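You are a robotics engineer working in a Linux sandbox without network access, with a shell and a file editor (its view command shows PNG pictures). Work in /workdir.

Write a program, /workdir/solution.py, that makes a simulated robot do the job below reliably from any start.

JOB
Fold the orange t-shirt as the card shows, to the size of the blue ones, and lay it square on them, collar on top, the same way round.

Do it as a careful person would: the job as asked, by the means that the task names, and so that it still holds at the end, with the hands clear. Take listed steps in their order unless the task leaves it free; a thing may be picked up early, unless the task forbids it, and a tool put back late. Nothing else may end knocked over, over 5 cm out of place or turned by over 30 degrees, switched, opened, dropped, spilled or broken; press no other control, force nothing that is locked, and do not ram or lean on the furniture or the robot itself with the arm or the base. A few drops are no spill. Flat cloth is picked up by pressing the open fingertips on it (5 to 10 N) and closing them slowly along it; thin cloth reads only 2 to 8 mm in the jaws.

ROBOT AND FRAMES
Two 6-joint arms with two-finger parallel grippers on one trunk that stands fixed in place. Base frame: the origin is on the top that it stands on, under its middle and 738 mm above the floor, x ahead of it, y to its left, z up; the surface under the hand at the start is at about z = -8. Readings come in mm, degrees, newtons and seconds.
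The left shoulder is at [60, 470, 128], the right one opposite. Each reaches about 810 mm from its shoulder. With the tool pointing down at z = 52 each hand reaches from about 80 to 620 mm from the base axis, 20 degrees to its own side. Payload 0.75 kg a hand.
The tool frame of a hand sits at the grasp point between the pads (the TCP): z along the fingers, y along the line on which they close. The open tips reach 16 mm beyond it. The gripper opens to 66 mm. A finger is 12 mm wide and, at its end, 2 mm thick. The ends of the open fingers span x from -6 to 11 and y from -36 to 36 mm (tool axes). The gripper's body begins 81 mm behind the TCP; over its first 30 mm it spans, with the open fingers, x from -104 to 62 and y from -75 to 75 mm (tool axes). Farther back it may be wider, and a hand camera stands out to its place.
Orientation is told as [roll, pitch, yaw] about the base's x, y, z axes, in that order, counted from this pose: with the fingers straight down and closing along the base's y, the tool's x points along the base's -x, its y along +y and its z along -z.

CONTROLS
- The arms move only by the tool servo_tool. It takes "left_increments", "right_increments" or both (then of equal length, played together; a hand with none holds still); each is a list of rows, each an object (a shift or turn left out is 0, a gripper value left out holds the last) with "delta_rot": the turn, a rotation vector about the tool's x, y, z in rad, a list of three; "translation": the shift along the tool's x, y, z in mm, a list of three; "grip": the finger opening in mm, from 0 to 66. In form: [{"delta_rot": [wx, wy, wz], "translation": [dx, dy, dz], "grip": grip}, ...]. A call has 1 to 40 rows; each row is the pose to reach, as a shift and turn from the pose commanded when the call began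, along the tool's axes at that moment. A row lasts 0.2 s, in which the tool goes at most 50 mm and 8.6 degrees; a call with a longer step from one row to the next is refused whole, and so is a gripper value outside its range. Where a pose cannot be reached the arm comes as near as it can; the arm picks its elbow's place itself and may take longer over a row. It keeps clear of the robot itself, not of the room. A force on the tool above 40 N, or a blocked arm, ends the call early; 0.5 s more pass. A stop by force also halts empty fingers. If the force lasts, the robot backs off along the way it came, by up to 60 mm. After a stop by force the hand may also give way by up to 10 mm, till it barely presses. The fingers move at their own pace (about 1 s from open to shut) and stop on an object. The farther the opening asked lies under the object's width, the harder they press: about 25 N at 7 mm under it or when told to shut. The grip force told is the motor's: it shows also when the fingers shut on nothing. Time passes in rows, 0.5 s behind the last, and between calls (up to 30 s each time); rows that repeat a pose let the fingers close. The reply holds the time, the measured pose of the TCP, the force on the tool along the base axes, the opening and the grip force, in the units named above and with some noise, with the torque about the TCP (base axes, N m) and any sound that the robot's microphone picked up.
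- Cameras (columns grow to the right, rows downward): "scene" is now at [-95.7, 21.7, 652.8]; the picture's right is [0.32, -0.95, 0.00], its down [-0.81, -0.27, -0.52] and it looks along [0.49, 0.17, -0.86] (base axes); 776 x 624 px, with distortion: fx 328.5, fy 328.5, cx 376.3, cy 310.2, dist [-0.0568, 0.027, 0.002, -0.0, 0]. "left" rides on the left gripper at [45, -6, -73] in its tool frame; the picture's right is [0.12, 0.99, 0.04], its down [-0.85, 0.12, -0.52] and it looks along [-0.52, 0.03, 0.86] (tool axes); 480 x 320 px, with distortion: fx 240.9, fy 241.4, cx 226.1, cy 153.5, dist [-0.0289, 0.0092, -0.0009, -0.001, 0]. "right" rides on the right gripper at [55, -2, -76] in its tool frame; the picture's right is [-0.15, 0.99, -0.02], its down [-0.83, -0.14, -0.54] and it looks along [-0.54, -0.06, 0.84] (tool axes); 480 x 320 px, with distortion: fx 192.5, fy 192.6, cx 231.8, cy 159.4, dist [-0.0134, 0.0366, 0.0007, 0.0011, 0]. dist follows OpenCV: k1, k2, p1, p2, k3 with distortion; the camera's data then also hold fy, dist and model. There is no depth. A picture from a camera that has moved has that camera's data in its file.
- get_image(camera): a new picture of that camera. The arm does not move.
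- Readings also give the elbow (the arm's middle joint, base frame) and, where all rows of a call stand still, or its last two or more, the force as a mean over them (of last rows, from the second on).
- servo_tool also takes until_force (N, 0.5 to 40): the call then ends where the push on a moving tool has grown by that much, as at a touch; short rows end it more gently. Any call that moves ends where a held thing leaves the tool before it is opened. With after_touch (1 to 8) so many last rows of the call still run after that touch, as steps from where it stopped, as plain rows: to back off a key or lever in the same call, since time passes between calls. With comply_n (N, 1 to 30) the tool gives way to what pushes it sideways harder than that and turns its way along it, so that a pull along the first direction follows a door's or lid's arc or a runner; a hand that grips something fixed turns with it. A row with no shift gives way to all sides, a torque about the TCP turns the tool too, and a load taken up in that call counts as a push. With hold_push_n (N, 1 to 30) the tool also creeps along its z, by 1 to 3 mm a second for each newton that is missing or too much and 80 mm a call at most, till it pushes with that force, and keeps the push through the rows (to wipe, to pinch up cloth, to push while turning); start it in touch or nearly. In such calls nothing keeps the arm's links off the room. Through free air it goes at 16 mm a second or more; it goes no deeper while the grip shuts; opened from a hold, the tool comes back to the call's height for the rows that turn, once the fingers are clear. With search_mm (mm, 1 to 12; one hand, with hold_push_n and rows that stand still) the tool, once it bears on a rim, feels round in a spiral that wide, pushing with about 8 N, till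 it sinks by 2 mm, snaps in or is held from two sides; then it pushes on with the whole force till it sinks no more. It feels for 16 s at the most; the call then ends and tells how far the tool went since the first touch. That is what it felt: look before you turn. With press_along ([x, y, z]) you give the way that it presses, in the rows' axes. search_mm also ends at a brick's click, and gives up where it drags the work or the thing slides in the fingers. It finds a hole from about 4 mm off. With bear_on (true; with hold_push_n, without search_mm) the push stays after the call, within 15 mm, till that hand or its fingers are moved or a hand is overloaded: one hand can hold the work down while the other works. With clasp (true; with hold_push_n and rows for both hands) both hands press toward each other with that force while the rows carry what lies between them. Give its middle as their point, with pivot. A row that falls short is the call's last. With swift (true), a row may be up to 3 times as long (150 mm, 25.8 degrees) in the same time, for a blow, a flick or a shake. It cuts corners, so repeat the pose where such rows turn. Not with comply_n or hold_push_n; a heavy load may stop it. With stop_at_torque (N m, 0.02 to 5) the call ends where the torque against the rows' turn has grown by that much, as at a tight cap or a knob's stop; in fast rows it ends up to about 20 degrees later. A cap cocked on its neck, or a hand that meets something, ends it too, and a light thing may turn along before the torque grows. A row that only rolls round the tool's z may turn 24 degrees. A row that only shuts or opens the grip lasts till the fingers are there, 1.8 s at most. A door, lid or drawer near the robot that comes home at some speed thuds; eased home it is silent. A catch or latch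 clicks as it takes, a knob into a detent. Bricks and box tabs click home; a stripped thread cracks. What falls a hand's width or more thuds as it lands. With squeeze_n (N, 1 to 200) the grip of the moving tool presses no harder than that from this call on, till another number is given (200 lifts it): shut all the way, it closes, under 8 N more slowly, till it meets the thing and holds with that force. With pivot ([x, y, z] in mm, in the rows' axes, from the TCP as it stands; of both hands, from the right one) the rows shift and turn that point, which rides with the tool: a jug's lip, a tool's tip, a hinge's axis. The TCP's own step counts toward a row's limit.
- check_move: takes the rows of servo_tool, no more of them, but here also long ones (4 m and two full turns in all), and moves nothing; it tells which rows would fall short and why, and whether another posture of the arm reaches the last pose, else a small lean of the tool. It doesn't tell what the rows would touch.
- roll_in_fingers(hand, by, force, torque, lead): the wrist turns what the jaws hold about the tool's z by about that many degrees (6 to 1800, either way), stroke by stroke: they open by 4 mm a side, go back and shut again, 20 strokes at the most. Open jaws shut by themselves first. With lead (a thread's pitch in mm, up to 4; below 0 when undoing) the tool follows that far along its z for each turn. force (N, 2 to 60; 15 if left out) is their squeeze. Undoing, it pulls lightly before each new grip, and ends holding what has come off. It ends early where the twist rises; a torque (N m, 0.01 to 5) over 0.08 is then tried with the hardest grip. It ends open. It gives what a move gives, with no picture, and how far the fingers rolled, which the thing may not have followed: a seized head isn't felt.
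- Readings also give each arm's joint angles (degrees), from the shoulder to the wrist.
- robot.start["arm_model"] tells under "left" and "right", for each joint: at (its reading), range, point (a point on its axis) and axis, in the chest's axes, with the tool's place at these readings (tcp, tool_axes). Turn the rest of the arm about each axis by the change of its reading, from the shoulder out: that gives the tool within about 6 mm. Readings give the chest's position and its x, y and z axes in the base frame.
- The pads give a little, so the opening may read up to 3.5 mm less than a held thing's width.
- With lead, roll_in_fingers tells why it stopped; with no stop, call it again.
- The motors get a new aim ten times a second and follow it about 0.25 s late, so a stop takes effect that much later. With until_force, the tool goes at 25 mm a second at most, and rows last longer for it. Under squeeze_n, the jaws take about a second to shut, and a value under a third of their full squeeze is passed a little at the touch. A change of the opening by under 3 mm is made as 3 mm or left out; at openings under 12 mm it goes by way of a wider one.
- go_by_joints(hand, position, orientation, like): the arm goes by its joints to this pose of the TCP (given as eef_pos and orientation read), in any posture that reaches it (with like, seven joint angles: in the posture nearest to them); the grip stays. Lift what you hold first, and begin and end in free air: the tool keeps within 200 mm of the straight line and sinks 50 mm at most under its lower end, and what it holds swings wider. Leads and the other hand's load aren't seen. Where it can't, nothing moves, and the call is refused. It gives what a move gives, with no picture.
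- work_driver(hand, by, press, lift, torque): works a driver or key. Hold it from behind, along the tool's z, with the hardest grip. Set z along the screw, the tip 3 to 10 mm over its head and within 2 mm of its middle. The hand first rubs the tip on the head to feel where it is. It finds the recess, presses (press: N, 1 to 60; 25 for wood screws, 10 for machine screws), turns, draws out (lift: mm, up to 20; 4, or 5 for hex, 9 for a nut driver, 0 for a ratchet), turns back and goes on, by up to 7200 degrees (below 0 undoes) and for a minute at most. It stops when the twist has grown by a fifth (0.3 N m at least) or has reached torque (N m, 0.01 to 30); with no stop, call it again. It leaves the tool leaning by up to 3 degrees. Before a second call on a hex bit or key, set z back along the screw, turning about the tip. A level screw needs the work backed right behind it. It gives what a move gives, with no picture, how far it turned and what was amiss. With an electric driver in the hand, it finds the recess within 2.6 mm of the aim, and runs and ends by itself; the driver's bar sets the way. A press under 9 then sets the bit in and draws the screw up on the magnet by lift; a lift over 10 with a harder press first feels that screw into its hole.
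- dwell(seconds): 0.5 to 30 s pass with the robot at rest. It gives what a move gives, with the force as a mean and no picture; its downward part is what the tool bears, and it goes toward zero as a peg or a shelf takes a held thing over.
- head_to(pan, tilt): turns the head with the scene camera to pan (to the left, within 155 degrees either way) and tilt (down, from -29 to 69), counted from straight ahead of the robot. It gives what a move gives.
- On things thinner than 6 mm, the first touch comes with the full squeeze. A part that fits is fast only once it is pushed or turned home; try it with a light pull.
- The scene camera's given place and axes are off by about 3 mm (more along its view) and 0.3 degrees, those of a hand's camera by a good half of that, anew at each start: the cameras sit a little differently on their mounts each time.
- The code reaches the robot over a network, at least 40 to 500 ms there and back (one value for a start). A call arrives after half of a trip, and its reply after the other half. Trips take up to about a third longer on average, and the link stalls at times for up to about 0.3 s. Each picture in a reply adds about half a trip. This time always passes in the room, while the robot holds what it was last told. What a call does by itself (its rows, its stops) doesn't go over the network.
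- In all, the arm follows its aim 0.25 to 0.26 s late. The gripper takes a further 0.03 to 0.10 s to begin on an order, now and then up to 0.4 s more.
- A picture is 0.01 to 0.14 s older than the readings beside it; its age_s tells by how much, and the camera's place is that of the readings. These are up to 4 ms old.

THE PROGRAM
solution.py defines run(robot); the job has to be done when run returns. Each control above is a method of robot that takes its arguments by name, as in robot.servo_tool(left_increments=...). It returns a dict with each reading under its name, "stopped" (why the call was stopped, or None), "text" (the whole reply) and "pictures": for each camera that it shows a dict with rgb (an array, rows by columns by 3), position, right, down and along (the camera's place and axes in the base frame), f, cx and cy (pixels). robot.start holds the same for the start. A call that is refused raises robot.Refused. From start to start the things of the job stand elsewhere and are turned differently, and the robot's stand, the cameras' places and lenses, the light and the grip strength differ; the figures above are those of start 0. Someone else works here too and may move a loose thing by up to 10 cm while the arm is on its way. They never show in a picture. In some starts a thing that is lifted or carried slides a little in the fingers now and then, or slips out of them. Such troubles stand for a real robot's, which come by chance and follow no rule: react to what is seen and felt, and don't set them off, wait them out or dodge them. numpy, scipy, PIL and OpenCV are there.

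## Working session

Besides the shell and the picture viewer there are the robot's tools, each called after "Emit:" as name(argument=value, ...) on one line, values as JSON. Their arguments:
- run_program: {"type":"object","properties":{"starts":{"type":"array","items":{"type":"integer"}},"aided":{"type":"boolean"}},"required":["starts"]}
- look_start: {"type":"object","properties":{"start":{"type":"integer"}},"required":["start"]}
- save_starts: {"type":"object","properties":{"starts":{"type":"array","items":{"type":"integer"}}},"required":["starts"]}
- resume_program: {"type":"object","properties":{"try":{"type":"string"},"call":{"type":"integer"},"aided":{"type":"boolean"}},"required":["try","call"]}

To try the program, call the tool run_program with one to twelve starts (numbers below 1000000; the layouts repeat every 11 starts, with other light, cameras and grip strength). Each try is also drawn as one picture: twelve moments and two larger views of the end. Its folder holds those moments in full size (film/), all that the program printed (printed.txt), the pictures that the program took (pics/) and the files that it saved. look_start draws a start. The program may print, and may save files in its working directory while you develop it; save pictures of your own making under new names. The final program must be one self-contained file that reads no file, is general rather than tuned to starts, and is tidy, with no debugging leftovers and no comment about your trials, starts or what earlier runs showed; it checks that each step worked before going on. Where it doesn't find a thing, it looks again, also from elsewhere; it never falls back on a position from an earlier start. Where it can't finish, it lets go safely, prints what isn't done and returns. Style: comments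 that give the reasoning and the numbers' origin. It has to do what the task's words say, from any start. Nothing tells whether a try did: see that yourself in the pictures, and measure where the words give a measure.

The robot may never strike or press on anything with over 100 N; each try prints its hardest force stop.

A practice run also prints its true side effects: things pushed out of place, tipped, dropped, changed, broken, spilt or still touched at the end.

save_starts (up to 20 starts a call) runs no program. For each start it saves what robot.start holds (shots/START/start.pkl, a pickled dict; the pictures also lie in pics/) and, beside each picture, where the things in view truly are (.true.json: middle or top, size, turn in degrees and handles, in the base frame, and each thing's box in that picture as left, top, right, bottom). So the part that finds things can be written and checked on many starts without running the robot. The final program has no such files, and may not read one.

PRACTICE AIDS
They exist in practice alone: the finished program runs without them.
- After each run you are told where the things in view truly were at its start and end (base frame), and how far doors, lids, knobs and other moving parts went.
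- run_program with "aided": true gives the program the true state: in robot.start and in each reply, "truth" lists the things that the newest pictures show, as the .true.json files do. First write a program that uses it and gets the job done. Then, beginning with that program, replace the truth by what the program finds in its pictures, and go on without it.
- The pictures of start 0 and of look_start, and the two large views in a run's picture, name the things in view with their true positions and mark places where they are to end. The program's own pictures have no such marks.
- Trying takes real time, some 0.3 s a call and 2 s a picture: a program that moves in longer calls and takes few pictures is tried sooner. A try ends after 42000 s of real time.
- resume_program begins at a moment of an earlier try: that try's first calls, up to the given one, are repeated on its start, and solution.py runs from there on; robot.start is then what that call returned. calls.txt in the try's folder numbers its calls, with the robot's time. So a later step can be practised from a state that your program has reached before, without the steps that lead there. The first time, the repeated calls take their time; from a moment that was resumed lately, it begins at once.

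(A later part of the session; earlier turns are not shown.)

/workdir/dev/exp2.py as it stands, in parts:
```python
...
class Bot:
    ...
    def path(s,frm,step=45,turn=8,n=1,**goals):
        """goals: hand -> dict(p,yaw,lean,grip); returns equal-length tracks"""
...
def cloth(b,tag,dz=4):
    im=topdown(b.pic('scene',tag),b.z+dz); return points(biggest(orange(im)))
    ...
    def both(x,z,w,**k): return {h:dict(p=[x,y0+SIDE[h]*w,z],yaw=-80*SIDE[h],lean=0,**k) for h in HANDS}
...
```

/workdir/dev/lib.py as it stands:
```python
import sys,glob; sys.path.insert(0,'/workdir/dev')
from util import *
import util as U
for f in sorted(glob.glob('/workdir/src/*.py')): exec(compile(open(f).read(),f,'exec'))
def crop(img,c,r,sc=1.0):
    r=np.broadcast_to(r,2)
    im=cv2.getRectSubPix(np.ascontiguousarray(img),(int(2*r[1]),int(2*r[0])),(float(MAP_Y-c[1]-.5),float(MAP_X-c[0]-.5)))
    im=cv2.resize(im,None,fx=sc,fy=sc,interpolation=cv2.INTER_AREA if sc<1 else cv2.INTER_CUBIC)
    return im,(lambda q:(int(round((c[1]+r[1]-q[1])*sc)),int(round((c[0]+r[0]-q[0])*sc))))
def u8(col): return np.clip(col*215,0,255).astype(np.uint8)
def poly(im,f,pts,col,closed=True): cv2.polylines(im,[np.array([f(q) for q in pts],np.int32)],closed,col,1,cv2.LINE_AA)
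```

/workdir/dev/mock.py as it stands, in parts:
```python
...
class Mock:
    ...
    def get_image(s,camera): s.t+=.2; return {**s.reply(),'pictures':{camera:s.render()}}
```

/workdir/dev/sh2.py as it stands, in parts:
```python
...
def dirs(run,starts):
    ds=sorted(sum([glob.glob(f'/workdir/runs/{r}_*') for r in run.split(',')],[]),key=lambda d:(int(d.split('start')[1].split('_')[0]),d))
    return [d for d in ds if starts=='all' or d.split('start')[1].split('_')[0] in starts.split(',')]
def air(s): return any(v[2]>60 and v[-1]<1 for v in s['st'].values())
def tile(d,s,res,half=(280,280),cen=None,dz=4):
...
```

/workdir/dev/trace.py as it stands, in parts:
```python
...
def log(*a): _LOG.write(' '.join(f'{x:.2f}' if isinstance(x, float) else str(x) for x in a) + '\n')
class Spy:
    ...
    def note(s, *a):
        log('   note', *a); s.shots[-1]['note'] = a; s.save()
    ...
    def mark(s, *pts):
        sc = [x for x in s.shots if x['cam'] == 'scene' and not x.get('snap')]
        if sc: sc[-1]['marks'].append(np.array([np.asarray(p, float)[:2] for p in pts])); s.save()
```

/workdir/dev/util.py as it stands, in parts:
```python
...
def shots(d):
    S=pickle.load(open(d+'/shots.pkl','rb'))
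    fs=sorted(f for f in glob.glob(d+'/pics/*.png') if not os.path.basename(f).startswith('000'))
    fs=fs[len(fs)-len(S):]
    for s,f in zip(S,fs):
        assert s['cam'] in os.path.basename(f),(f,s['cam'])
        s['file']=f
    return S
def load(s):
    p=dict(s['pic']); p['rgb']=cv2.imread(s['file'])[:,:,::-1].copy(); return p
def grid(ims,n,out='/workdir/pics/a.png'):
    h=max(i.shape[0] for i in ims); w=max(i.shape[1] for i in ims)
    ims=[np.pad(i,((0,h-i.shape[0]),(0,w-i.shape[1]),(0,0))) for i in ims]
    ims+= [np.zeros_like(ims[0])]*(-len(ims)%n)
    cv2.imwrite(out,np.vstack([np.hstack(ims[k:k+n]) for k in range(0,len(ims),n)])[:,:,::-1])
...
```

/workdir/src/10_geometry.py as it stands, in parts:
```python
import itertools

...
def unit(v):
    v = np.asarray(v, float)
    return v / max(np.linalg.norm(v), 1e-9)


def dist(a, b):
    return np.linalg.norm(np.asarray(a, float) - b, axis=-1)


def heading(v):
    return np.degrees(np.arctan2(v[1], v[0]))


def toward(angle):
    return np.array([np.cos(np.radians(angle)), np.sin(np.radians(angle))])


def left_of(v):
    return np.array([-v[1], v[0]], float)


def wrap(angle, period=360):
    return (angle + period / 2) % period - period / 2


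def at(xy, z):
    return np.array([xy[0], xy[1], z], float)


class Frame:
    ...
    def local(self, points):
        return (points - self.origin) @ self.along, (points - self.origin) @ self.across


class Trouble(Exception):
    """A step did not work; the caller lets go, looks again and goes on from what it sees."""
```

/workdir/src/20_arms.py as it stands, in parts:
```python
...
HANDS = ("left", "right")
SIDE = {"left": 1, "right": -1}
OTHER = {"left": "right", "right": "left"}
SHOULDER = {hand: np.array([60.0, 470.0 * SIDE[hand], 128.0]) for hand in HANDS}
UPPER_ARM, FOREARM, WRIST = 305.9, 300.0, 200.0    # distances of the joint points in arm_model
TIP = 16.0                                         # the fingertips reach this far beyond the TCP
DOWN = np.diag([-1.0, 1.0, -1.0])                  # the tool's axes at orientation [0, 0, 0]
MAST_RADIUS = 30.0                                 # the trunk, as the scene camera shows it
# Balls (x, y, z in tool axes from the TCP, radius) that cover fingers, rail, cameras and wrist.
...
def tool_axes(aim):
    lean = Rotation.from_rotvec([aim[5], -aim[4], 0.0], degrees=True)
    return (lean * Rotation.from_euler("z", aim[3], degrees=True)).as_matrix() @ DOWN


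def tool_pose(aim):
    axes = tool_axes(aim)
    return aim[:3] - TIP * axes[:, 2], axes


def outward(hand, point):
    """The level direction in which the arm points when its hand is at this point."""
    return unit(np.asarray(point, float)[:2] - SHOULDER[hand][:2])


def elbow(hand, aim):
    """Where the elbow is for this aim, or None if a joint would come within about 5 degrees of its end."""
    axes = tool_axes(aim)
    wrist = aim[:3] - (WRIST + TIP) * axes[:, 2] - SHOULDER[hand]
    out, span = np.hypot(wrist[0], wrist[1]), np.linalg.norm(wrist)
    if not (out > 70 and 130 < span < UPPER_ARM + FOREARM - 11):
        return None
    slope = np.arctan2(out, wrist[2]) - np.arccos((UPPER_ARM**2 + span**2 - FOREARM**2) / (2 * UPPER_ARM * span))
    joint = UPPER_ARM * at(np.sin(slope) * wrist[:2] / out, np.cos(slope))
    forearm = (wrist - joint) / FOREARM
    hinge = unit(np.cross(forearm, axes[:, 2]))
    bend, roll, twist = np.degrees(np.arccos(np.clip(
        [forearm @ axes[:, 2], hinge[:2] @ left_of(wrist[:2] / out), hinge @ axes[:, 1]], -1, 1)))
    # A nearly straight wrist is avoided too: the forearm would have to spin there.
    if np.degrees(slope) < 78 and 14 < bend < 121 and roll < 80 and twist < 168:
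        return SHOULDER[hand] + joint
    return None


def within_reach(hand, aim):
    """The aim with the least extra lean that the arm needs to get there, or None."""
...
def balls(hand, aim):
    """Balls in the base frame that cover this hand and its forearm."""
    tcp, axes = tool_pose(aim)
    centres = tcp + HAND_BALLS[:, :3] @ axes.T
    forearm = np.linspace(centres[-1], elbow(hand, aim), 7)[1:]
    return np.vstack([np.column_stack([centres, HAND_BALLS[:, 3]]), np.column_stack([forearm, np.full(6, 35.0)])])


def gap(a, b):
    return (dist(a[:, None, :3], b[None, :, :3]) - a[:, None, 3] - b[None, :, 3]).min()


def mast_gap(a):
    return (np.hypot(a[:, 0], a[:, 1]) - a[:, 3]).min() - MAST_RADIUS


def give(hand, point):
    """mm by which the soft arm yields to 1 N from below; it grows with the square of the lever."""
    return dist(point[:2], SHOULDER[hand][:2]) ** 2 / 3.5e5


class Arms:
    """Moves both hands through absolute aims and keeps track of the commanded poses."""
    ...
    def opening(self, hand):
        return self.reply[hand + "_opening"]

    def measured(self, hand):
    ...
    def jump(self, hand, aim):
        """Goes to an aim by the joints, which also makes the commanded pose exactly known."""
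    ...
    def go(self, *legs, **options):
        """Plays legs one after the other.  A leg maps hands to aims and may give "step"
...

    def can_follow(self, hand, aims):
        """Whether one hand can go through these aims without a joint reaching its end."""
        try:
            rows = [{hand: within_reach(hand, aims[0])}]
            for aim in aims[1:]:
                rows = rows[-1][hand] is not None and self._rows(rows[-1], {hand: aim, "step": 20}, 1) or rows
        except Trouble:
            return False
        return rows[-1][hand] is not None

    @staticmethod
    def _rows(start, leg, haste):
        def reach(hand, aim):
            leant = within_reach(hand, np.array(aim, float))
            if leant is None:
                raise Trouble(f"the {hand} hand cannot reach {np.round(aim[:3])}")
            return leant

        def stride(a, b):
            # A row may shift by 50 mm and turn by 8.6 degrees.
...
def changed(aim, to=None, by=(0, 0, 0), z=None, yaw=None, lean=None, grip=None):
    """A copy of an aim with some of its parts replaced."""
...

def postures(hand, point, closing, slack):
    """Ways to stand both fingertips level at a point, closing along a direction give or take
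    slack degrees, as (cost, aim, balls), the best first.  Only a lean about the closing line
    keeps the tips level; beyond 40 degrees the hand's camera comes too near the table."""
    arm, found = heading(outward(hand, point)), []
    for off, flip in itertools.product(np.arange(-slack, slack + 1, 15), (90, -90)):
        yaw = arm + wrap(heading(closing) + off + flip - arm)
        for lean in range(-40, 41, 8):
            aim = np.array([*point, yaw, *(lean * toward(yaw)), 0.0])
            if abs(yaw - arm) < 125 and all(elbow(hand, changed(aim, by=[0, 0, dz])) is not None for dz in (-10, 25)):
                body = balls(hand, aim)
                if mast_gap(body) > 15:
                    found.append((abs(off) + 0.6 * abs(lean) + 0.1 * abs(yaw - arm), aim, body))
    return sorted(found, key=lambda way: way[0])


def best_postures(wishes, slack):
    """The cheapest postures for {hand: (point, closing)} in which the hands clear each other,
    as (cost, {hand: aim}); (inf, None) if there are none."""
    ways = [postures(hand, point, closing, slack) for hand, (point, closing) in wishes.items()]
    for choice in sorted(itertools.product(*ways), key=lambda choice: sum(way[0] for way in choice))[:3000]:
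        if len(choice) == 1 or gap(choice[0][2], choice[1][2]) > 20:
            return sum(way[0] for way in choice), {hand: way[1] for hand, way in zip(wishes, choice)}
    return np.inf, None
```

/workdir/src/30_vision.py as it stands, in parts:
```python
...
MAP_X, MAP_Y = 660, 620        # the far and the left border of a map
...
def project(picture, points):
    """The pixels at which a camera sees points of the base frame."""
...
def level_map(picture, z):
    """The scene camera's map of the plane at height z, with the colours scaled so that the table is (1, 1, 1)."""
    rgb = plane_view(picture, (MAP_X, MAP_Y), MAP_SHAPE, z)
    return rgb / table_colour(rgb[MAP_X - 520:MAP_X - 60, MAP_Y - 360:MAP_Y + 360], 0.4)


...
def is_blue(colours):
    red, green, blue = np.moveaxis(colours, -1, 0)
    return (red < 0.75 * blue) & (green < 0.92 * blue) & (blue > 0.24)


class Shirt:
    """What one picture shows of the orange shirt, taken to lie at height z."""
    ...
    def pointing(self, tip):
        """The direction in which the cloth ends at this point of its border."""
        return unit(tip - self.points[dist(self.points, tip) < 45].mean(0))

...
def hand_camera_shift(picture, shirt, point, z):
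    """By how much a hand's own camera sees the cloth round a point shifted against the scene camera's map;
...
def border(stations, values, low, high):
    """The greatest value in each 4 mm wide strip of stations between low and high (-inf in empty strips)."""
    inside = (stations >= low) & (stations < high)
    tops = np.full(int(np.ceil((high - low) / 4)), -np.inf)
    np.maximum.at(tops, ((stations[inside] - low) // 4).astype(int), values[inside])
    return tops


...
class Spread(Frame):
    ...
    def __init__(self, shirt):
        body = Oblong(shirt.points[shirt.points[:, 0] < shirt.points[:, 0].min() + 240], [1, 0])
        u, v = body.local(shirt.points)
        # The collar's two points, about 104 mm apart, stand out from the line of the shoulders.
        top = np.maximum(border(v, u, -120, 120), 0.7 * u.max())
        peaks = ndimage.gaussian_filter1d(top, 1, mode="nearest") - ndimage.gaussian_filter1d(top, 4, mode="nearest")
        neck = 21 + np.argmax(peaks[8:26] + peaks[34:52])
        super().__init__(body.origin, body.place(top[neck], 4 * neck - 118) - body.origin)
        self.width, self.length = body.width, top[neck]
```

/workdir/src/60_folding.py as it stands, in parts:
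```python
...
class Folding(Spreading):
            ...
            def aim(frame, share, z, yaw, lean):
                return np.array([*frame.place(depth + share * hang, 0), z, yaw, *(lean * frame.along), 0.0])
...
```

```bash
cd /workdir; ls runs | sed 's/_start.*//' | uniq -c | tr '\n' ' '; grep -n "def \|closing\|perp" dev/exp2.py | cut -c1-170 | head -40; cat shots/4/pics/*scene.true.json | python3 -c "
import json,sys
for t in json.load(sys.stdin)['things'] if 0 else (lambda j: j if isinstance(j,list) else j.get('things',j))(json.load(sys.stdin)):
    if 'blue' in t['name']: print(t)"; for s in 2 4 6 17 10 0; do grep "fold_hem_up" runs/010_start$s/log.txt | grep servo | head -2| cut -c1-220; done
```

```text
      1 002       1 003       6 004       4 005      12 006       1 007       1 008      12 009      12 010      11 mock 10:def log(*a): print(*a,file=LOG)
12:def rpy(r=0,p=0,y=0): return Rot.from_euler('xyz',[r,p,y],degrees=True).as_matrix()@DOWN
13:def to_rpy(R): return Rot.from_matrix(R@DOWN).as_euler('xyz',degrees=True)
14:def unit(v): v=np.asarray(v,float); return v/np.linalg.norm(v)
15:def heading(v): return np.degrees(np.arctan2(v[1],v[0]))
16:def along(a): return np.array([np.cos(np.radians(a)),np.sin(np.radians(a))])
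17:def wrap(a,period=360): return (a+period/2)%period-period/2
18:def at(xy,z): return np.array([xy[0],xy[1],z],float)
20:def leans(h,tip):
30:def least_lean(h,tip,want=0):
34:def tool_pose(h,tip,yaw,lean):
38:def radial(h,p): return heading(np.asarray(p)[:2]-SHOULDER[h][:2])
39:def jaw_yaw(h,p,close_dir):
42:def project(p, P):
50:def topdown(p,z):
54:def biggest(m):
58:def orange(im):
61:def points(m):
65:    def __init__(s,robot,state=None):
67:    def pos(s,h): return np.array(s.last[h+'_eef_pos'],float)
68:    def rot(s,h): return rpy(*s.last[h+'_orientation'])
69:    def tip(s,h): return s.pos(h)+TIP*s.rot(h)[:,2]
70:    def note(s,tag,hs=HANDS):
75:    def truth(s,l):
78:    def joints(s,h,tip,yaw,lean=0):
84:    def pic(s,c,tag=''):
90:    def play(s,tracks,**kw):
115:    def path(s,frm,step=45,turn=8,n=1,**goals):
135:    def go(s,*legs,**kw):
143:def ray(p,uv):
147:def frontview(p,x):
151:def blue(im):
154:def stiff(h,p): return 3.5e5/np.sum((np.asarray(p)[:2]-SHOULDER[h][:2])**2)
155:def park_goal(h): return dict(p=[300,440*SIDE[h],230],yaw=0,lean=0)
156:def setup(b):
171:def cloth(b,tag,dz=4):
173:def tip_grasp(P,tip,depth=22):
176:def pinch(b,opening=60,press=3,**g):
177:    """g: hand -> (xy, closing direction)"""
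182:    def low(h,o):
{'name': 'folded blue t-shirt', 'centre': [133.0, -166.0, 27.0], 'corners': [[210.0, -63.0, 34.0], [11.0, -112.0, 28.0], [28.0, -251.0, 28.0], [232.0, -248.0, 34.0]], 'top_z': 38.0, 'box': [477, 377, 615, 538]}
{'name': 'folded blue t-shirt', 'centre': [140.0, -170.0, 7.0], 'corners': [[220.0, -72.0, 15.0], [21.0, -112.0, 10.0], [32.0, -250.0, 10.0], [235.0, -257.0, 14.0]], 'top_z': 17.0, 'box': [484, 380, 511, 516]}
80 t=156.2 r=1570 servo fold_hem_up.carry_over.pinch | l [109. 43.4 -5.7 -39.2 0.1 1.4 5.1] g4 F[ 2 -1 -2] | r [ 99. -83.6 -5.6 44.5 23.1 20.9 3. ] g21 F[-1 8 -7]
81 t=160.4 r=1655 servo fold_hem_up.carry_over | l [468.3 43.4 9.6 -39.6 4.3 -17.7 4.5] g3 F[-2 2 3] | r [485.8 -81.4 7.9 43.6 -2.9 15. 3. ] g21 F[-16 -11 0]
106 t=188.6 r=2023 servo fold_hem_up.carry_over.pinch | l [129. 207.1 6.1 -45.3 22.4 -21.9 4.4] g9 F[ 0 -4 -7] | r [111.1 93.6 1.7 33.3 -0.2 -0. 6.7] g29 F[ -1 -12 2]
107 t=192.7 r=2118 servo fold_hem_up.carry_over | l [458.1 192.9 19.2 -44.6 -0.6 -3.6 4.4] g9 F[-9 5 3] | r [471.5 87.8 17.6 33.7 16.2 27.4 6.7] g27 F[-11 -13 5]
80 t=156.6 r=1632 servo fold_hem_up.carry_over.pinch | l [126. 49.4 -3.4 -49.6 -0.1 1.2 4.7] g10 F[ 1 -2 -1] | r [ 87.9 -75.1 -0.5 39.7 24.4 19.4 3.4] g9 F[-2 10 -6]
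81 t=160.9 r=1721 servo fold_hem_up.carry_over | l [449.2 66.1 12.7 -50.1 2.4 -14.6 4.5] g10 F[-11 10 3] | r [478. -54.9 11.6 38.6 -1.7 17.5 3.3] g8 F[-15 -12 0]
80 t=153.8 r=1652 servo fold_hem_up.carry_over.pinch | l [154.1 28.1 -2.7 -39.9 12.1 -9.4 4.5] g11 F[ 1 0 -2] | r [114.4 -63.6 -0.6 40.6 30.2 25.2 2.1] g33 F[-2 8 -6]
81 t=157.8 r=1730 servo fold_hem_up.carry_over | l [484.3 51.8 13. -40. 6.2 -18.9 4.3] g11 F[-12 9 2] | r [503.6 -36.6 11.4 39.8 3.7 22.9 2.1] g33 F[-15 -12 1]
94 t=189.5 r=1847 servo fold_hem_up.carry_over.pinch | l [114.4 10.2 10. -5.4 -40.7 2.9 6.1] g15 F[ 2 -10 7] | r [116.9 -61.9 5.3 53.6 19.1 25.4 5.1] g33 F[0 5 1]
95 t=193.9 r=1944 servo fold_hem_up.carry_over | l [464.6 50. 18.3 -5.3 2.8 -20.2 4.9] g33 F[-10 9 3] | r [473.6 -31.6 18.5 53.2 1.8 24.6 4.9] g32 F[-11 -10 4]
115 t=207.7 r=2249 servo fold_hem_up.carry_over.pinch | l [136.2 172.9 -0.7 -57.4 12.6 -18.9 1.9] g25 F[ 1 -4 -8] | r [ 77.5 45.2 -3.8 167.7 -39.6 8.8 3.8] g25 F[ 4 13 4]
116 t=211.7 r=2297 servo fold_hem_up.carry_over | l [455.3 99.8 11. -57.1 -3.4 -6.7 1.9] g25 F[-11 10 1] | r [419.3 -38. 5.9 167.9 1.8 6.4 3.5] g25 F[ -9 -11 1]
```

```bash
cd /workdir; cat > /tmp/b.py <<'E'
import sys,re; sys.path.insert(0,'/workdir/dev')
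from lib import *
def kin(hand,aim):
    axes = tool_axes(aim); wrist = aim[:3] - (WRIST + TIP) * axes[:, 2] - SHOULDER[hand]
    out, span = np.hypot(wrist[0], wrist[1]), np.linalg.norm(wrist)
    slope = np.arctan2(out, wrist[2]) - np.arccos(min(1,(UPPER_ARM**2 + span**2 - FOREARM**2) / (2 * UPPER_ARM * span)))
    joint = UPPER_ARM * at(np.sin(slope) * wrist[:2] / out, np.cos(slope)); forearm = unit(wrist - joint)
    return span,np.degrees(np.arccos(forearm@axes[:,2]))
R=[]
for f in glob.glob('runs/010_*/log.txt'):
    for l in open(f):
        for m in re.finditer(r'\| ([lr]) \[([^\]]*)\] g\d+ F\[([^\]]*)\]',l):
            a=np.array(m[2].split(),float); F=np.array(m[3].split(),float); h={'l':'left','r':'right'}[m[1]]
            R.append((*kin(h,a),np.linalg.norm(F)))
R=np.array(R)
for lo,hi in ((130,250),(250,350),(350,450),(450,530),(530,560),(560,575),(575,585),(585,592),(592,610)):
    r=R[(R[:,0]>=lo)&(R[:,0]<hi)&(R[:,1]>30)]
    if len(r): print('span',lo,hi,len(r),np.percentile(r[:,2],[50,90,100]))
for lo,hi in ((0,15),(15,20),(20,25),(25,30),(30,45),(45,130)):
    r=R[(R[:,1]>=lo)&(R[:,1]<hi)&(R[:,0]<575)]
    if len(r): print('bend',lo,hi,len(r),np.percentile(r[:,2],[50,90,100]))
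for a in ([116.1,-74.9,-0.4,43.2,30.4,27.3,0],[127.5,-52.3,4.5,44.3,29.8,27.9,0],[114.4,-63.6,-0.6,40.6,30.2,25.2,0],[99,-83.6,-5.6,44.5,23.1,20.9,0]):
    a=np.array(a); t,ax=tool_pose(a); print(kin('right',a), 'camera z', (t+ax@[55,0,-76])[2]-a[2], 'balls', (balls('right',a)[:,2]-balls('right',a)[:,3]-a[2])[2:12])
E
python3 /tmp/b.py; ls runs/010_start3/film; sed -n 85,93p runs/010_start3/calls.txt | cut -c1-200
```

```text
span 130 250 23 [ 8.7 10.1 10.8]
span 250 350 60 [ 6.1  7.4 11.8]
span 350 450 400 [ 7.6  9.7 20.2]
span 450 530 253 [ 7.1 16.5 27.9]
span 530 560 110 [ 7.3 17.9 22.3]
span 560 575 125 [14.4 23.1 26.9]
span 575 585 101 [19.6 25.2 27.7]
span 585 592 137 [16.8 25.2 31. ]
span 592 610 50 [16.9 23.9 28.9]
bend 20 25 1 [9. 9. 9.]
bend 25 30 4 [4.8 7.2 8.1]
bend 30 45 18 [ 5.1 10.3 11.8]
bend 45 130 953 [ 7.3 17.  27.9]
(np.float64(306.65746758359495), np.float64(34.974160298645344)) camera z 33.60970244026218 balls [ 34.2  33.2  62.3  59.5  60.8  18.4  98.5 114.3  85.5 123.4]
(np.float64(325.62021500601554), np.float64(33.3368128470472)) camera z 33.67373156378217 balls [ 34.2  33.3  62.3  59.6  60.9  18.5  98.5 114.3  85.6 123.5]
(np.float64(324.9817969335277), np.float64(36.10406893130055)) camera z 36.302423066253844 balls [ 35.2  34.6  64.   61.6  63.2  21.   99.8 114.9  88.4 127.1]
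(np.float64(318.6555287563824), np.float64(32.68484084685937)) camera z 50.30624750188141 balls [ 41.5  40.   74.7  71.6  72.4  34.6 105.4 116.1 102.1 144.9]
00_0s.png
01_15s.png
02_37s.png
03_58s.png
04_75s.png
05_99s.png
06_119s.png
07_144s.png
08_166s.png
09_193s.png
10_216s.png
11_225s.png
85 187.3 s servo_tool
86 192.3 s servo_tool
87 192.6 s get_image
88 196.2 s servo_tool
89 196.6 s get_image
90 197.0 s get_image
91 198.9 s servo_tool
92 200.8 s servo_tool
93 204.5 s servo_tool
```

```bash
cd /workdir; cat > /tmp/v.py <<'E'
import sys; sys.path.insert(0,'/workdir/dev')
from sh2 import *
ims=[]
for d in dirs('010','0,4,10'):
    S=shots(d)
    sn=[s for s in S if s.get('snap') and 'fold_side' in s['tag']]; lk=[s for s in S if s['tag']=='fold_side' and s['cam']=='scene']
    for s in (sn[0],lk[0],sn[2],lk[1]):
        s=dict(s,snap=False); ims.append(tile(d,s,1.3,(170,220),cen=(390,s['T']['centre'][1]),dz=12))
grid(ims,4)
for d in dirs('010','0,2,3,4,6,7,10,17'):
    S=shots(d); top=[s for s in S if s['cam']=='scene' and s['tag']=='']; print(d[-7:],[s['T']['lies_open'] for s in top[-6:]])
E
python3 /tmp/v.py
```

```text
_start0 [0.89, 0.9, 0.75, 0.57, 0.35, 0.28]
_start2 [0.84, 0.93, 0.65, 0.42, 0.23, 0.23]
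_start3 [0.93, 0.86, 0.65, 0.46, 0.47, 0.47]
_start4 [0.9, 0.91, 0.65, 0.43, 0.24, 0.23]
_start6 [0.88, 0.89, 0.64, 0.44, 0.23, 0.25]
_start7 [0.84, 0.89, 0.62, 0.4, 0.4, 0.37]
start10 [0.82, 0.88, 0.68, 0.46, 0.25, 0.26]
start17 [0.92, 0.92, 0.65, 0.41, 0.22, 0.24]
```

View /workdir/pics/a.png

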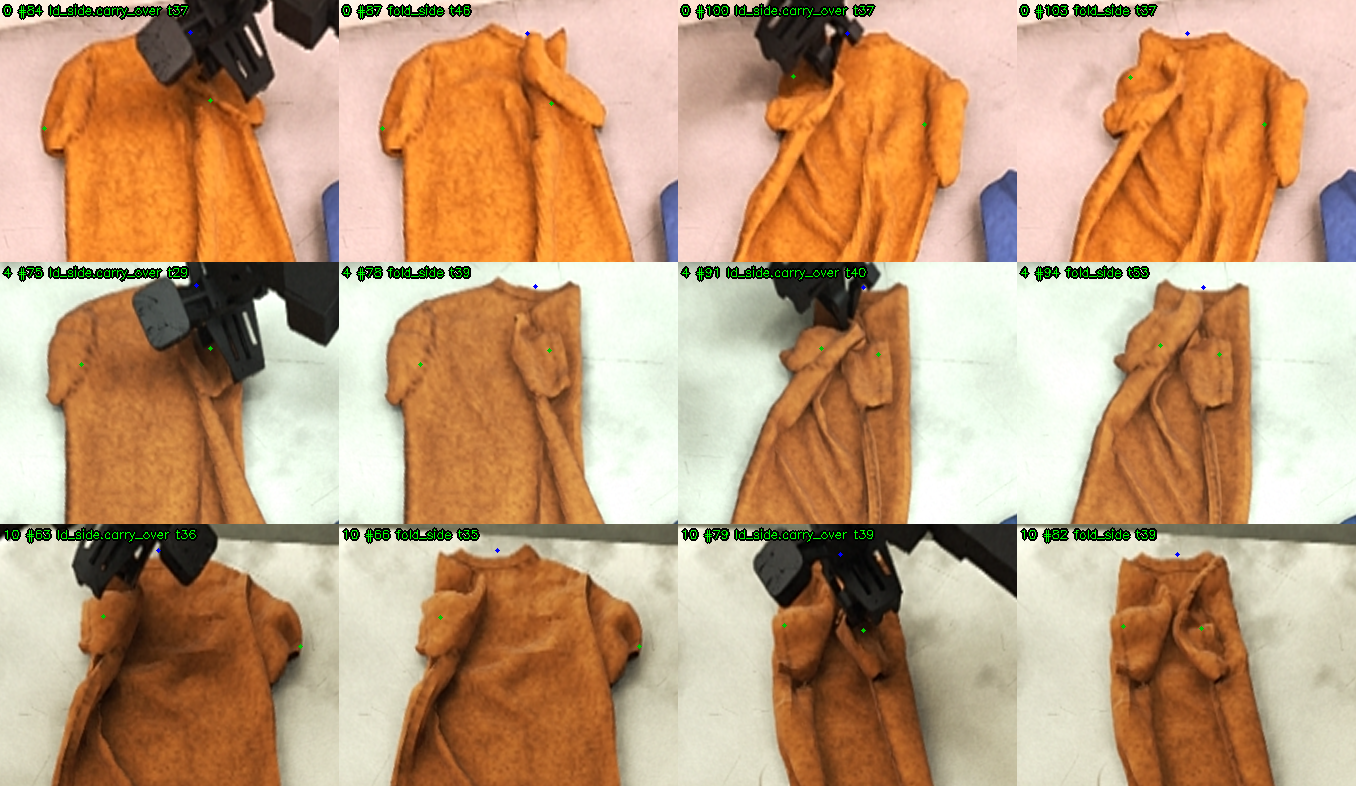

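```bash
cd /workdir; python3 - <<'E'
import cv2,numpy as np,glob
a=cv2.imread('runs/010_start17/film.png')[600:,60:580]
b=cv2.imread(sorted(glob.glob('runs/010_start8/pics/*scene.png'))[-1]); b=cv2.resize(b,None,fx=400/b.shape[0],fy=400/b.shape[0])
cv2.imwrite('pics/a.png',np.hstack([a,b]))
E
tail -4 runs/010_start17/log.txt | cut -c1-250; cat runs/010_start8/log.txt | cut -c1-200
```

```text
97 t=None r=2099 get_i turn_onto_pile
98 t=180.1 r=2143 servo turn_onto_pile | l [417.2 397.6 65.4 93.1 -50.6 -2.7 20.2] g0 F[-14 2 0]
99 t=184.0 r=2211 servo turn_onto_pile.park | l [300.7 440.9 226.1 0.1 -1. 0.1 51.1] g0 F[9 0 5] | r [ 301.2 -438.8 225.7 0.1 -0.9 -0.1 50.7] g0 F[7 1 2]
100 t=None r=2213 get_i [[230, 313, 37], [218, 405, 40], [223, 417, 51], [267, 386, 58], [176, 381, 36]] open 0.24 top 83.0
variants 155 False 0
1 t=1.2 r=1 go_by survey.jump | l [300.5 438.8 226.2 -0.1 -0.9 0.2 66. ] g0 F[ 7 -2 5]
2 t=2.3 r=2 go_by survey.jump | r [ 303.2 -440.7 226.6 0. -0.6 -0.1 66. ] g0 F[8 1 3]
3 t=3.6 r=3 head_ survey
4 t=None r=4 get_i survey [[238, 163, 0], [252, 227, 0], [256, 295, 0], [292, 137, 0], [286, 260, 21]] open 0.2 top 90.0
5 t=6.5 r=6 servo survey.hover | l [438. 131.8 17.2 -41.5 -0.4 0.4 19.6] g0 F[ 0 -2 4] | r [ 437.1 -130.1 15.7 41.8 -0.4 -0.5 19.5] g0 F[2 2 5]
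6 t=7.8 r=7 servo survey | l [438.9 131. -1.8 -41.1 -0.3 0.3 19.6] g0 F[-5 4 24] | r [ 438.2 -129.3 -0.3 42.7 -0.3 -0.3 19.8] g0 F[-6 -4 27]
7 t=10.6 r=10 servo survey.park | l [301. 438.7 225.6 -0.1 -0.7 0.2 50.3] g0 F[ 6 -1 3] | r [ 300.6 -437.7 226.3 0.1 -0.6 -0.2 49.7] g0 F[9 2 4]
8 t=None r=11 get_i survey [[238, 163, 0], [252, 227, 0], [256, 295, 0], [292, 137, 0], [286, 260, 21]] open 0.2 top 90.0
```

View /workdir/pics/a.png

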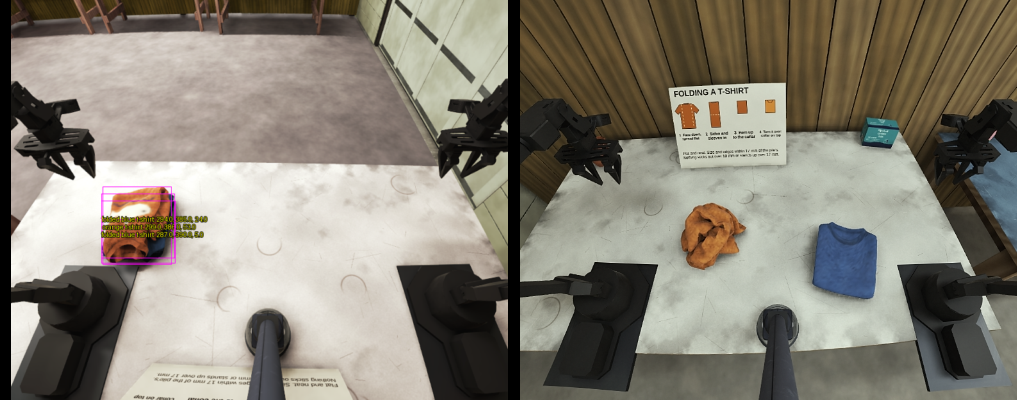

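```bash
cd /workdir; cat > /tmp/v.py <<'E'
import sys; sys.path.insert(0,'/workdir/dev')
from lib import *
S=shots('runs/010_start8'); p=load(S[-1]); c=level_map(p,25)
m=is_blue(c); print(np.median(c[400:540,750:890].reshape(-1,3),0)*100, m.sum())
sl=np.s_[330:620,680:960]
grid([u8(c[sl]) if 0 else np.clip(c[sl]*200,0,255).astype(np.uint8), np.repeat(m[sl][...,None],3,2).astype(np.uint8)*255],2)
for d in sorted(glob.glob('runs/010_*')):
    S=shots(d); s=S[1]; c=level_map(load(s),s['z']+26); q=np.array(s['B']['centre'][:2]); r,k=int(MAP_X-q[0]),int(MAP_Y-q[1])
    x=c[r-60:r+60,k-60:k+60].reshape(-1,3)
    print(d[-7:],'r/b',np.percentile(x[:,0]/x[:,2],[1,50,99])*100,'g/b',np.percentile(x[:,1]/x[:,2],[1,50,99])*100,'b',np.percentile(x[:,2],[1,50,99])*100, 'floor',s['job']['floor'], 'blue top',s['B']['top_z'])
E
python3 /tmp/v.py | sed 's/np.float64//g; s/\(\.[0-9]\)[0-9]*/\1/g'
```

```text
[32.3 43.2 69. ] 37122
_start0 r/b [44.3 46.9 51.7] g/b [59.9 62.3 65. ] b [62.2 87.3 95.8] floor {'left': (-5.7), 'right': (-9.5)} blue top 32.0
_start1 r/b [48.8 51.4 58. ] g/b [66.  67.9 72.6] b [40.3 60.6 70. ] floor {'left': (-1.6), 'right': (-3.6)} blue top 38.0
start10 r/b [42.9 46.  48.6] g/b [60.3 62.6 64.7] b [43.2 67.4 74.5] floor {'left': (-1.6), 'right': (-3.1)} blue top 38.0
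start17 r/b [51.6 54.6 58.8] g/b [70.1 72.2 75. ] b [38.9 66.5 72.3] floor {'left': (-4.9), 'right': (-4.3)} blue top 36.0
_start2 r/b [50.1 52.7 56.2] g/b [63.9 66.5 69. ] b [41.9 66.  72.4] floor {'left': (-7.3), 'right': (-7.5)} blue top 34.0
_start3 r/b [52.3 55.  58.6] g/b [65.1 67.6 70.2] b [41.5 63.7 72.7] floor {'left': (-6.8), 'right': (-8.7)} blue top 34.0
_start4 r/b [43.5 45.9 50.5] g/b [65.9 67.9 70.1] b [47.1 66.8 73. ] floor {'left': (-1.4), 'right': (-2.4)} blue top 38.0
_start5 r/b [44.  47.3 50.9] g/b [61.2 66.3 69.6] b [54.6 74.5 80.3] floor {'left': (-9.0), 'right': (-11.2)} blue top 31.0
_start6 r/b [46.3 49.1 51.4] g/b [63.8 66.1 68.6] b [37.5 61.6 68.5] floor {'left': (-5.1), 'right': (-4.4)} blue top 36.0
_start7 r/b [41.4 43.9 48.4] g/b [60.3 62.5 65.2] b [50.6 75.4 81.3] floor {'left': (-7.4), 'right': (-5.9)} blue top 34.0
_start8 r/b [45.  47.  51.8] g/b [61.3 63.  66.8] b [47.7 69.3 77.3] floor {'left': (-1.7), 'right': (-0.2)} blue top 39.0
_start9 r/b [41.6 44.5 47.9] g/b [58.1 60.8 62.9] b [46.5 70.1 79.2] floor {'left': (-2.3), 'right': (-1.9)} blue top 37.0
```

View /workdir/pics/a.png

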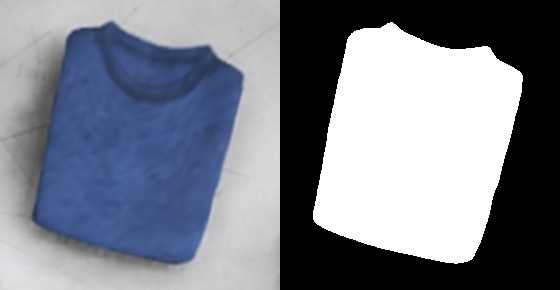

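```bash
cd /workdir; cat > /tmp/v.py <<'E'
import sys; sys.path.insert(0,'/workdir/dev')
from sh2 import *
ims=[];n=0
for d in dirs('009','all'):
    S=[s for s in shots(d) if s['cam']=='scene']
    for k in range(2,len(S)-1):
        if air(S[k]) and S[k-1]['T']['lies_open']>0.72 and S[k+1]['T']['lies_open']>0.72 and n<12:
            n+=1
            s=S[k]; p=load(s); c=project(p,np.mean([v[:3]-[0,0,330] for v in s['st'].values()],0)); r=125
            ims+=[tile(d,S[k-1],2.2,(130,260),cen=(430,S[k-1]['T']['centre'][1])),cv2.resize(cv2.getRectSubPix(p['rgb'],(2*r,r),(float(c[0]),float(c[1]))),(236,118)),tile(d,S[k+1],2.2,(130,260),cen=(430,S[k+1]['T']['centre'][1]))]
print(n); grid(ims,6)
E
python3 /tmp/v.py
```

```text
12
```

View /workdir/pics/a.png

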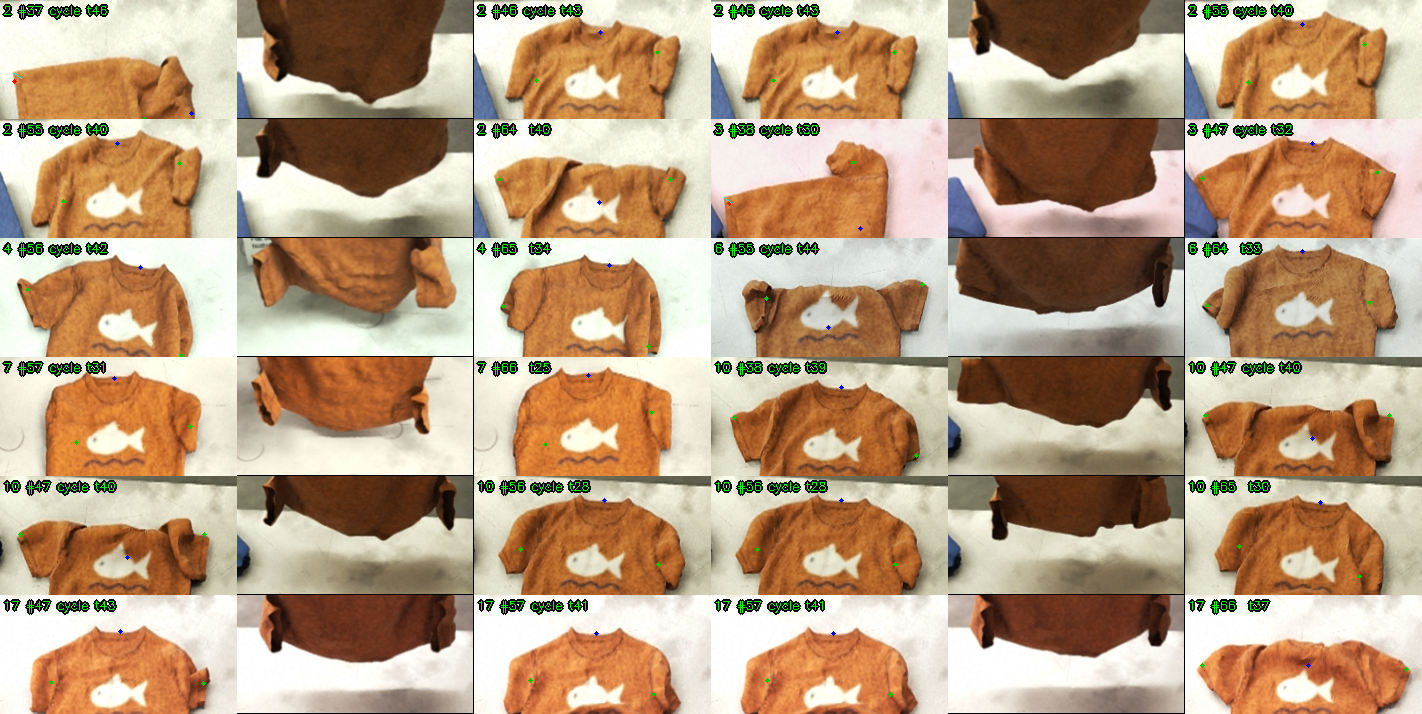

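```bash
cd /workdir; cp -r src dev/src_010; python3 - <<'E'
import re
def sub(p,a,b):
    s=open(p).read(); assert a in s,(p,a); open(p,'w').write(s.replace(a,b))
p='src/20_arms.py'
sub(p,'''    if not (out > 70 and 130 < span < UPPER_ARM + FOREARM - 11):
        return None''','''    # A nearly straight elbow shows its friction as a force of 25 N, so it is kept for when leaning does not suffice.
    if not (out > 70 and 130 < span < min(560 + 1.3 * np.hypot(aim[4], aim[5]), UPPER_ARM + FOREARM - 11)):
        return None''')
s=open(p).read()
a=s.index('    def can_follow'); b=s.index('    @staticmethod\n    def _rows')
s=s[:a]+'''    def can_follow(self, hand, aims):
        """Whether one hand can go on through these aims without a joint reaching its end or meeting the trunk."""
        rows = [{hand: self.aim[hand]}]
        try:
            for aim in aims:
                rows += self._rows(rows[-1], {hand: aim, "step": 25}, 1)
        except Trouble:
            return False
        return min(mast_gap(balls(hand, row[hand])) for row in rows[1:]) > MARGIN

'''+s[b:]
s=s.replace('MAST_RADIUS = 30.0 ','MARGIN = 20.0                                      # the robot itself keeps about 15 mm between its parts\nMAST_RADIUS = 30.0 ')
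a=s.index('def postures'); 
s=s[:a]+'''def postures(hand, point, closing, slack):
    """Ways to stand both fingertips level at a point, closing along a direction give or take
    slack degrees, as (cost, aim, balls), the best first.  Only a lean about the closing line
    keeps the tips level; beyond 32 degrees the hand's camera or motor comes too near the table."""
    arm, found = heading(outward(hand, point)), []
    for off, flip in itertools.product(np.arange(-slack, slack + 1, 15), (90, -90)):
        yaw = arm + wrap(heading(closing) + off + flip - arm)
        for lean in range(-32, 33, 8):
            aim = np.array([*point, yaw, *(lean * toward(yaw)), 0.0])
            if abs(yaw - arm) < 125 and all(elbow(hand, changed(aim, by=[0, 0, dz])) is not None for dz in (-10, 15)):
                body = balls(hand, aim)
                if mast_gap(body) > MARGIN:
                    found.append((abs(off) + 0.6 * abs(lean) + 0.1 * abs(yaw - arm), aim, body))
    return sorted(found, key=lambda way: way[0])


def best_postures(ways):
    """Of each hand's postures, the cheapest pair in which the hands clear each other,
    as (cost, {hand: aim}); (inf, None) if there is none."""
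    for left, right in sorted(itertools.product(*ways), key=lambda pair: pair[0][0] + pair[1][0])[:4000]:
        if gap(left[2], right[2]) > MARGIN:
            return left[0] + right[0], {"left": left[1], "right": right[1]}
    return np.inf, None


'''
open(p,'w').write(s)

p='src/30_vision.py'
sub(p,'''    """The greatest value in each 4 mm wide strip of stations between low and high (-inf in empty strips)."""
    inside = (stations >= low) & (stations < high)
    tops = np.full(int(np.ceil((high - low) / 4)), -np.inf)''','''    """The greatest value in each 4 mm wide strip of stations between low and high."""
    count = max(1, int((high - low) // 4))
    inside = (stations >= low) & (stations < low + 4 * count - 1e-6)
    tops = np.full(count, values.min())''')
sub(p,'''        self.width, self.length = body.width, top[neck]
''','''        self.width, self.length = body.width, top[neck]
        u, v = self.local(shirt.points)
        self.sleeves = {side: (side * v).max() for side in (1, -1)}    # how far they reach from the middle
''')
E
cat > src/40_handling.py <<'E'
# ---------------------------------------------------------------------------
# Handling cloth: the moves that all steps of the job are made of.
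# ---------------------------------------------------------------------------

TRAVEL_Z = 115.0    # fingertips at this height pass over the heap and the pile

# Where the fingertips meet on the cloth and how they get there.  In a scoop the inner finger pins
# the cloth down at that point, and the outer one comes along the table in the direction of closing.
Grip = namedtuple("Grip", "point closing opening scoop")


def corner_grip(shirt, tip, depth=14, opening=44):
    """The fingers straddle a corner and pleat up all its layers.  The less cloth
    stands out beyond the grip, the less can stay folded over when it is laid down."""
    out = shirt.pointing(tip)
    return Grip(tip - depth * out, left_of(out), opening, False)


def edge_grip(edge, inward, depth):
    """The fingers take an edge by its two faces, which leaves no pleat in it."""
    return Grip(edge + depth * inward, inward, min(depth + 16, 66), True)


def parked(hand):
    """An aim beside the work, out of the scene camera's way."""
    return np.array([300.0, 440.0 * SIDE[hand], 230.0, 0.0, 0.0, 0.0, 50.0])


def clear_of_mast(hand, aim):
    """The aim, leant so far that the hand's body stays off the trunk."""
    for extra in range(0, 45, 2):
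        leant = within_reach(hand, changed(aim, lean=aim[4:6] - extra * unit(aim[:2])))
        if leant is not None and mast_gap(balls(hand, leant)) > MARGIN:
            return leant
    raise Trouble(f"the {hand} hand cannot get to {np.round(aim[:3])}")


def apart(aims):
    """The aims, with two hands leant away from each other as far as their bodies need."""
    if len(aims) == 1:
        return aims
    for extra in range(0, 60, 4):
        leant = {hand: clear_of_mast(hand, changed(aim, lean=aim[4:6] + extra * unit(aims[OTHER[hand]][:2] - aim[:2])))
                 for hand, aim in aims.items()}
        if gap(*(balls(hand, aim) for hand, aim in leant.items())) > MARGIN:
            return leant
    raise Trouble("the hands would be in each other's way")


class Handling:
    def __init__(self, robot):
        self.robot = robot
        self.arms = Arms(robot)
        self.table = 0.0    # height of the table
        self.floor = {}     # the same, as each arm reads it

    def picture(self, camera="scene"):
        return self.robot.get_image(camera=camera)["pictures"][camera]

    def look(self, height=4):
        """The shirt as it lies now, its border taken to be this far above the table."""
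        return Shirt(self.picture(), self.table + height)

    def park(self, hands=HANDS):
        arms = self.arms
        rise = {hand: changed(arms.aim[hand], z=TRAVEL_Z) for hand in hands if arms.aim[hand][2] < TRAVEL_Z - 30}
        arms.go(rise, {hand: parked(hand) for hand in hands})
        for hand in sorted(arms.unsure.intersection(hands)):
            arms.jump(hand, parked(hand))

    def hover(self, aims, above=32):
        """Brings the hands over their aims.  Returns the aims, shifted against what the soft joints miss."""
        arms = self.arms
        arms.go(apart({hand: clear_of_mast(hand, changed(aim, z=max(TRAVEL_Z, aim[2] + 70))) for hand, aim in aims.items()}),
                {hand: changed(aim, by=[0, 0, above]) for hand, aim in aims.items()})
        misses = {hand: aim[:2] - arms.measured(hand)[:2] for hand, aim in aims.items()}
        if max(np.linalg.norm(miss) for miss in misses.values()) > 25:
            arms.unsure.update(aims)
            raise Trouble("a hand did not get to its place")
        return {hand: changed(aim, by=at(0.7 * misses[hand], 0)) for hand, aim in aims.items()}

    def correction(self, hand, shirt, point):
        """From a point of the scene camera's map to where a hovering hand's own camera sees it."""
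        shift = hand_camera_shift(self.picture(hand), shirt, point, shirt.z - self.table + self.floor[hand])
        self.robot.note(shift, point)  #DEV
        if shift is None:
            raise Trouble("the shirt is not where it was seen")
        return shift

    def stances(self, grips, slack):
        """The cost and the aims for these grips; a hand without one stays where it is."""
        return best_postures([postures(hand, at(grips[hand].point, self.floor[hand]), grips[hand].closing, slack)
                              if hand in grips else [(0, None, balls(hand, within_reach(hand, self.arms.aim[hand])))]
                              for hand in HANDS])

    def pinch(self, shirt, grips, slack=45, lift=30, aims=None):
        """Pinches up cloth from the table with one hand or both.  Returns the hand cameras' corrections."""
        for g in grips.values(): self.robot.mark(g.point - g.closing * g.opening * (1 if g.scoop else .5), g.point + g.closing * g.opening * (0 if g.scoop else .5))  #DEV
        aims = aims or self.stances(grips, slack)[1]
        if aims is None:
            raise Trouble("the cloth is out of reach there")
        sweeps, starts = {}, {}
        for hand, grip in grips.items():
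            line = left_of(toward(aims[hand][3]))
            inward = grip.scoop * line * np.sign(line @ grip.closing)
            # Tilted by 5 degrees, the outer finger is on the table when the inner one is on the cloth.
            sweeps[hand] = inward * grip.opening / 2
            starts[hand] = changed(aims[hand], by=at(-sweeps[hand], 0), lean=aims[hand][4:6] + 5 * inward, grip=grip.opening)
        starts = self.hover(starts, shirt.z - self.table + 30)
        shifts = {hand: self.correction(hand, shirt, grip.point - sweeps[hand]) for hand, grip in grips.items()}

        def closing(share, height):
            """The aims with the fingers so far shut; at height 0 they press with 5 N."""
            return {hand: clear_of_mast(hand, changed(aim, by=at(shifts[hand] + share * sweeps[hand], height - 5 * give(hand, aim)),
                                                      grip=(1 - share) * aim[6])) for hand, aim in starts.items()}

        self.arms.go({**closing(0, 1.5), "rows": 3}, closing(0.2, 0), closing(0.5, -1), closing(0.8, -1), closing(1, 0),
                     closing(1, 1.5), closing(1, 3), {**closing(1, lift), "rows": 2})
        self.check_hold(grips)
        return shifts

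    def check_hold(self, hands):
        for hand in hands:
            if self.arms.opening(hand) < 1.0:    # cloth reads 2 mm or more, empty jaws 0
                raise Trouble(f"the {hand} hand holds nothing")

    def let_go(self, hands, away=None, opening=30):
        """Opens, draws the fingers off the cloth and parks."""
        aims = {hand: self.arms.aim[hand] for hand in hands}
        away = away or {hand: np.zeros(2) for hand in hands}
        self.arms.go(*[{hand: changed(aim, by=at(share * away[hand], rise), grip=opening) for hand, aim in aims.items()}
                       for share, rise in ((0, 1.5), (0.2, 3), (0.6, 6), (1, 30), (1, 78))])
        self.park(hands)

    def carried(self, hand, point, turn=0.0, lean=0.0):
        """The aim that takes a holding hand to a point, as upright as it can be, turned as far as its wrist allows."""
        arm = heading(outward(hand, point))
        yaw = arm + np.clip(self.arms.aim[hand][3] + turn - arm, -130, 130)
        return clear_of_mast(hand, changed(self.arms.aim[hand], to=point, yaw=yaw, lean=lean))

    def span(self):
        """From the right hand's aim to the left one's."""
        return self.arms.aim["left"][:2] - self.arms.aim["right"][:2]

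    def pair(self, middle, z, width, angle=90.0):
        """Aims for both hands, the left one lying from the right one in the direction angle."""
        turn = wrap(angle - heading(self.span()))
        return apart({hand: self.carried(hand, at(middle + SIDE[hand] * width / 2 * toward(angle), self.floor[hand] + z),
                                         turn) for hand in HANDS})

    def lift_pair(self, middle, z, angle=90.0):
        """Lifts what both hands hold, then swings them round each other at a constant distance."""
        start = (self.arms.aim["left"][:3] + self.arms.aim["right"][:3]) / 2
        width, first = dist(self.arms.aim["left"][:3], self.arms.aim["right"][:3]), heading(self.span())
        self.arms.go(*[self.pair(start[:2] + share * (middle - start[:2]), start[2] + rise * (z - start[2]),
                                 width, first + share * wrap(angle - first))
                       for share, rise in ((0.15, 0.4), (0.55, 0.8), (1, 1))])
        self.check_hold(HANDS)

    def stretch(self, limit):
        """Draws the hands apart till the cloth holds the soft arms back.  Returns their distance then."""
        arms, lags = self.arms, []
        while True:
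            width = np.linalg.norm(self.span())
            reached = dist(arms.measured("left")[:2], arms.measured("right")[:2])
            lags.append(width - reached)
            # Friction alone leaves the hands up to about 14 mm short.
            if lags[-1] > max(min(lags), 12) + 9 or width >= limit - 1:
                log('stretch', width, reached)  #DEV
                return reached
            step = at(unit(self.span()) * min(20, (limit - width) / 2), 0)
            arms.go({hand: changed(arms.aim[hand], by=SIDE[hand] * step) for hand in HANDS})


E
sed -i 's/^import itertools$/import itertools\nfrom collections import namedtuple/' src/10_geometry.py
for s in 0 1 2 3 4 5 6 7 9 10 17; do echo -n "$s: "; python3 - $s <<'E'
import re,sys,numpy as np
out=[];prev=None
for l in open(f'/workdir/runs/010_start{sys.argv[1]}/log.txt'):
    m=re.findall(r'\| [lr] \[([^\]]*)\] g\d+ F\[([^\]]*)\]',l)
    if ('stretch' in l or 'lift_pair' in l) and len(m)==2:
        a,b=[np.array(x[0].split(),float) for x in m]; t=l.split()[4].split('.')[0][4:]
        out.append((f'| {t} ' if t!=prev else '')+f'{np.linalg.norm(a[:2]-b[:2]):.0f}'); prev=t
    elif 'servo' in l: prev=None
print(' '.join(out))
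E
done
```

```text
0: | diagonally 413 452 474 | by_side 176 200 | by_hem 274 288 | by_hem 264 288 | by_shoulders 246
1: | diagonally 415 453 476 | by_hem 282 287 | diagonally 409 442 460 | by_hem 234 276 289 | by_hem 279
2: | diagonally 413 451 472 | by_hem 235 264 | by_shoulders 312
3: | diagonally 414 454 478 | by_side 295 333 362 | by_hem 260 285 | by_shoulders 240
4: | diagonally 412 452 475 | by_side 281 322 355 358 | by_hem 286 288 | by_shoulders 279
5: | diagonally 410 436 | diagonally 410 438 | diagonally 406 435 | by_side 285 325 366 372 | by_hem 258 289
6: | diagonally 414 454 475 | by_hem 239 265 | by_shoulders 244
7: | diagonally 415 455 479 | by_side 318 354 364 | by_hem 270 282 | by_shoulders 280
9: | diagonally 411 453 473 | by_side 207 245 268 | diagonally 415 451 477
10: | diagonally 412 451 472 | by_hem 244 272 | by_shoulders 249
17: | diagonally 413 452 476 | by_hem 255 275 | by_shoulders 321
```

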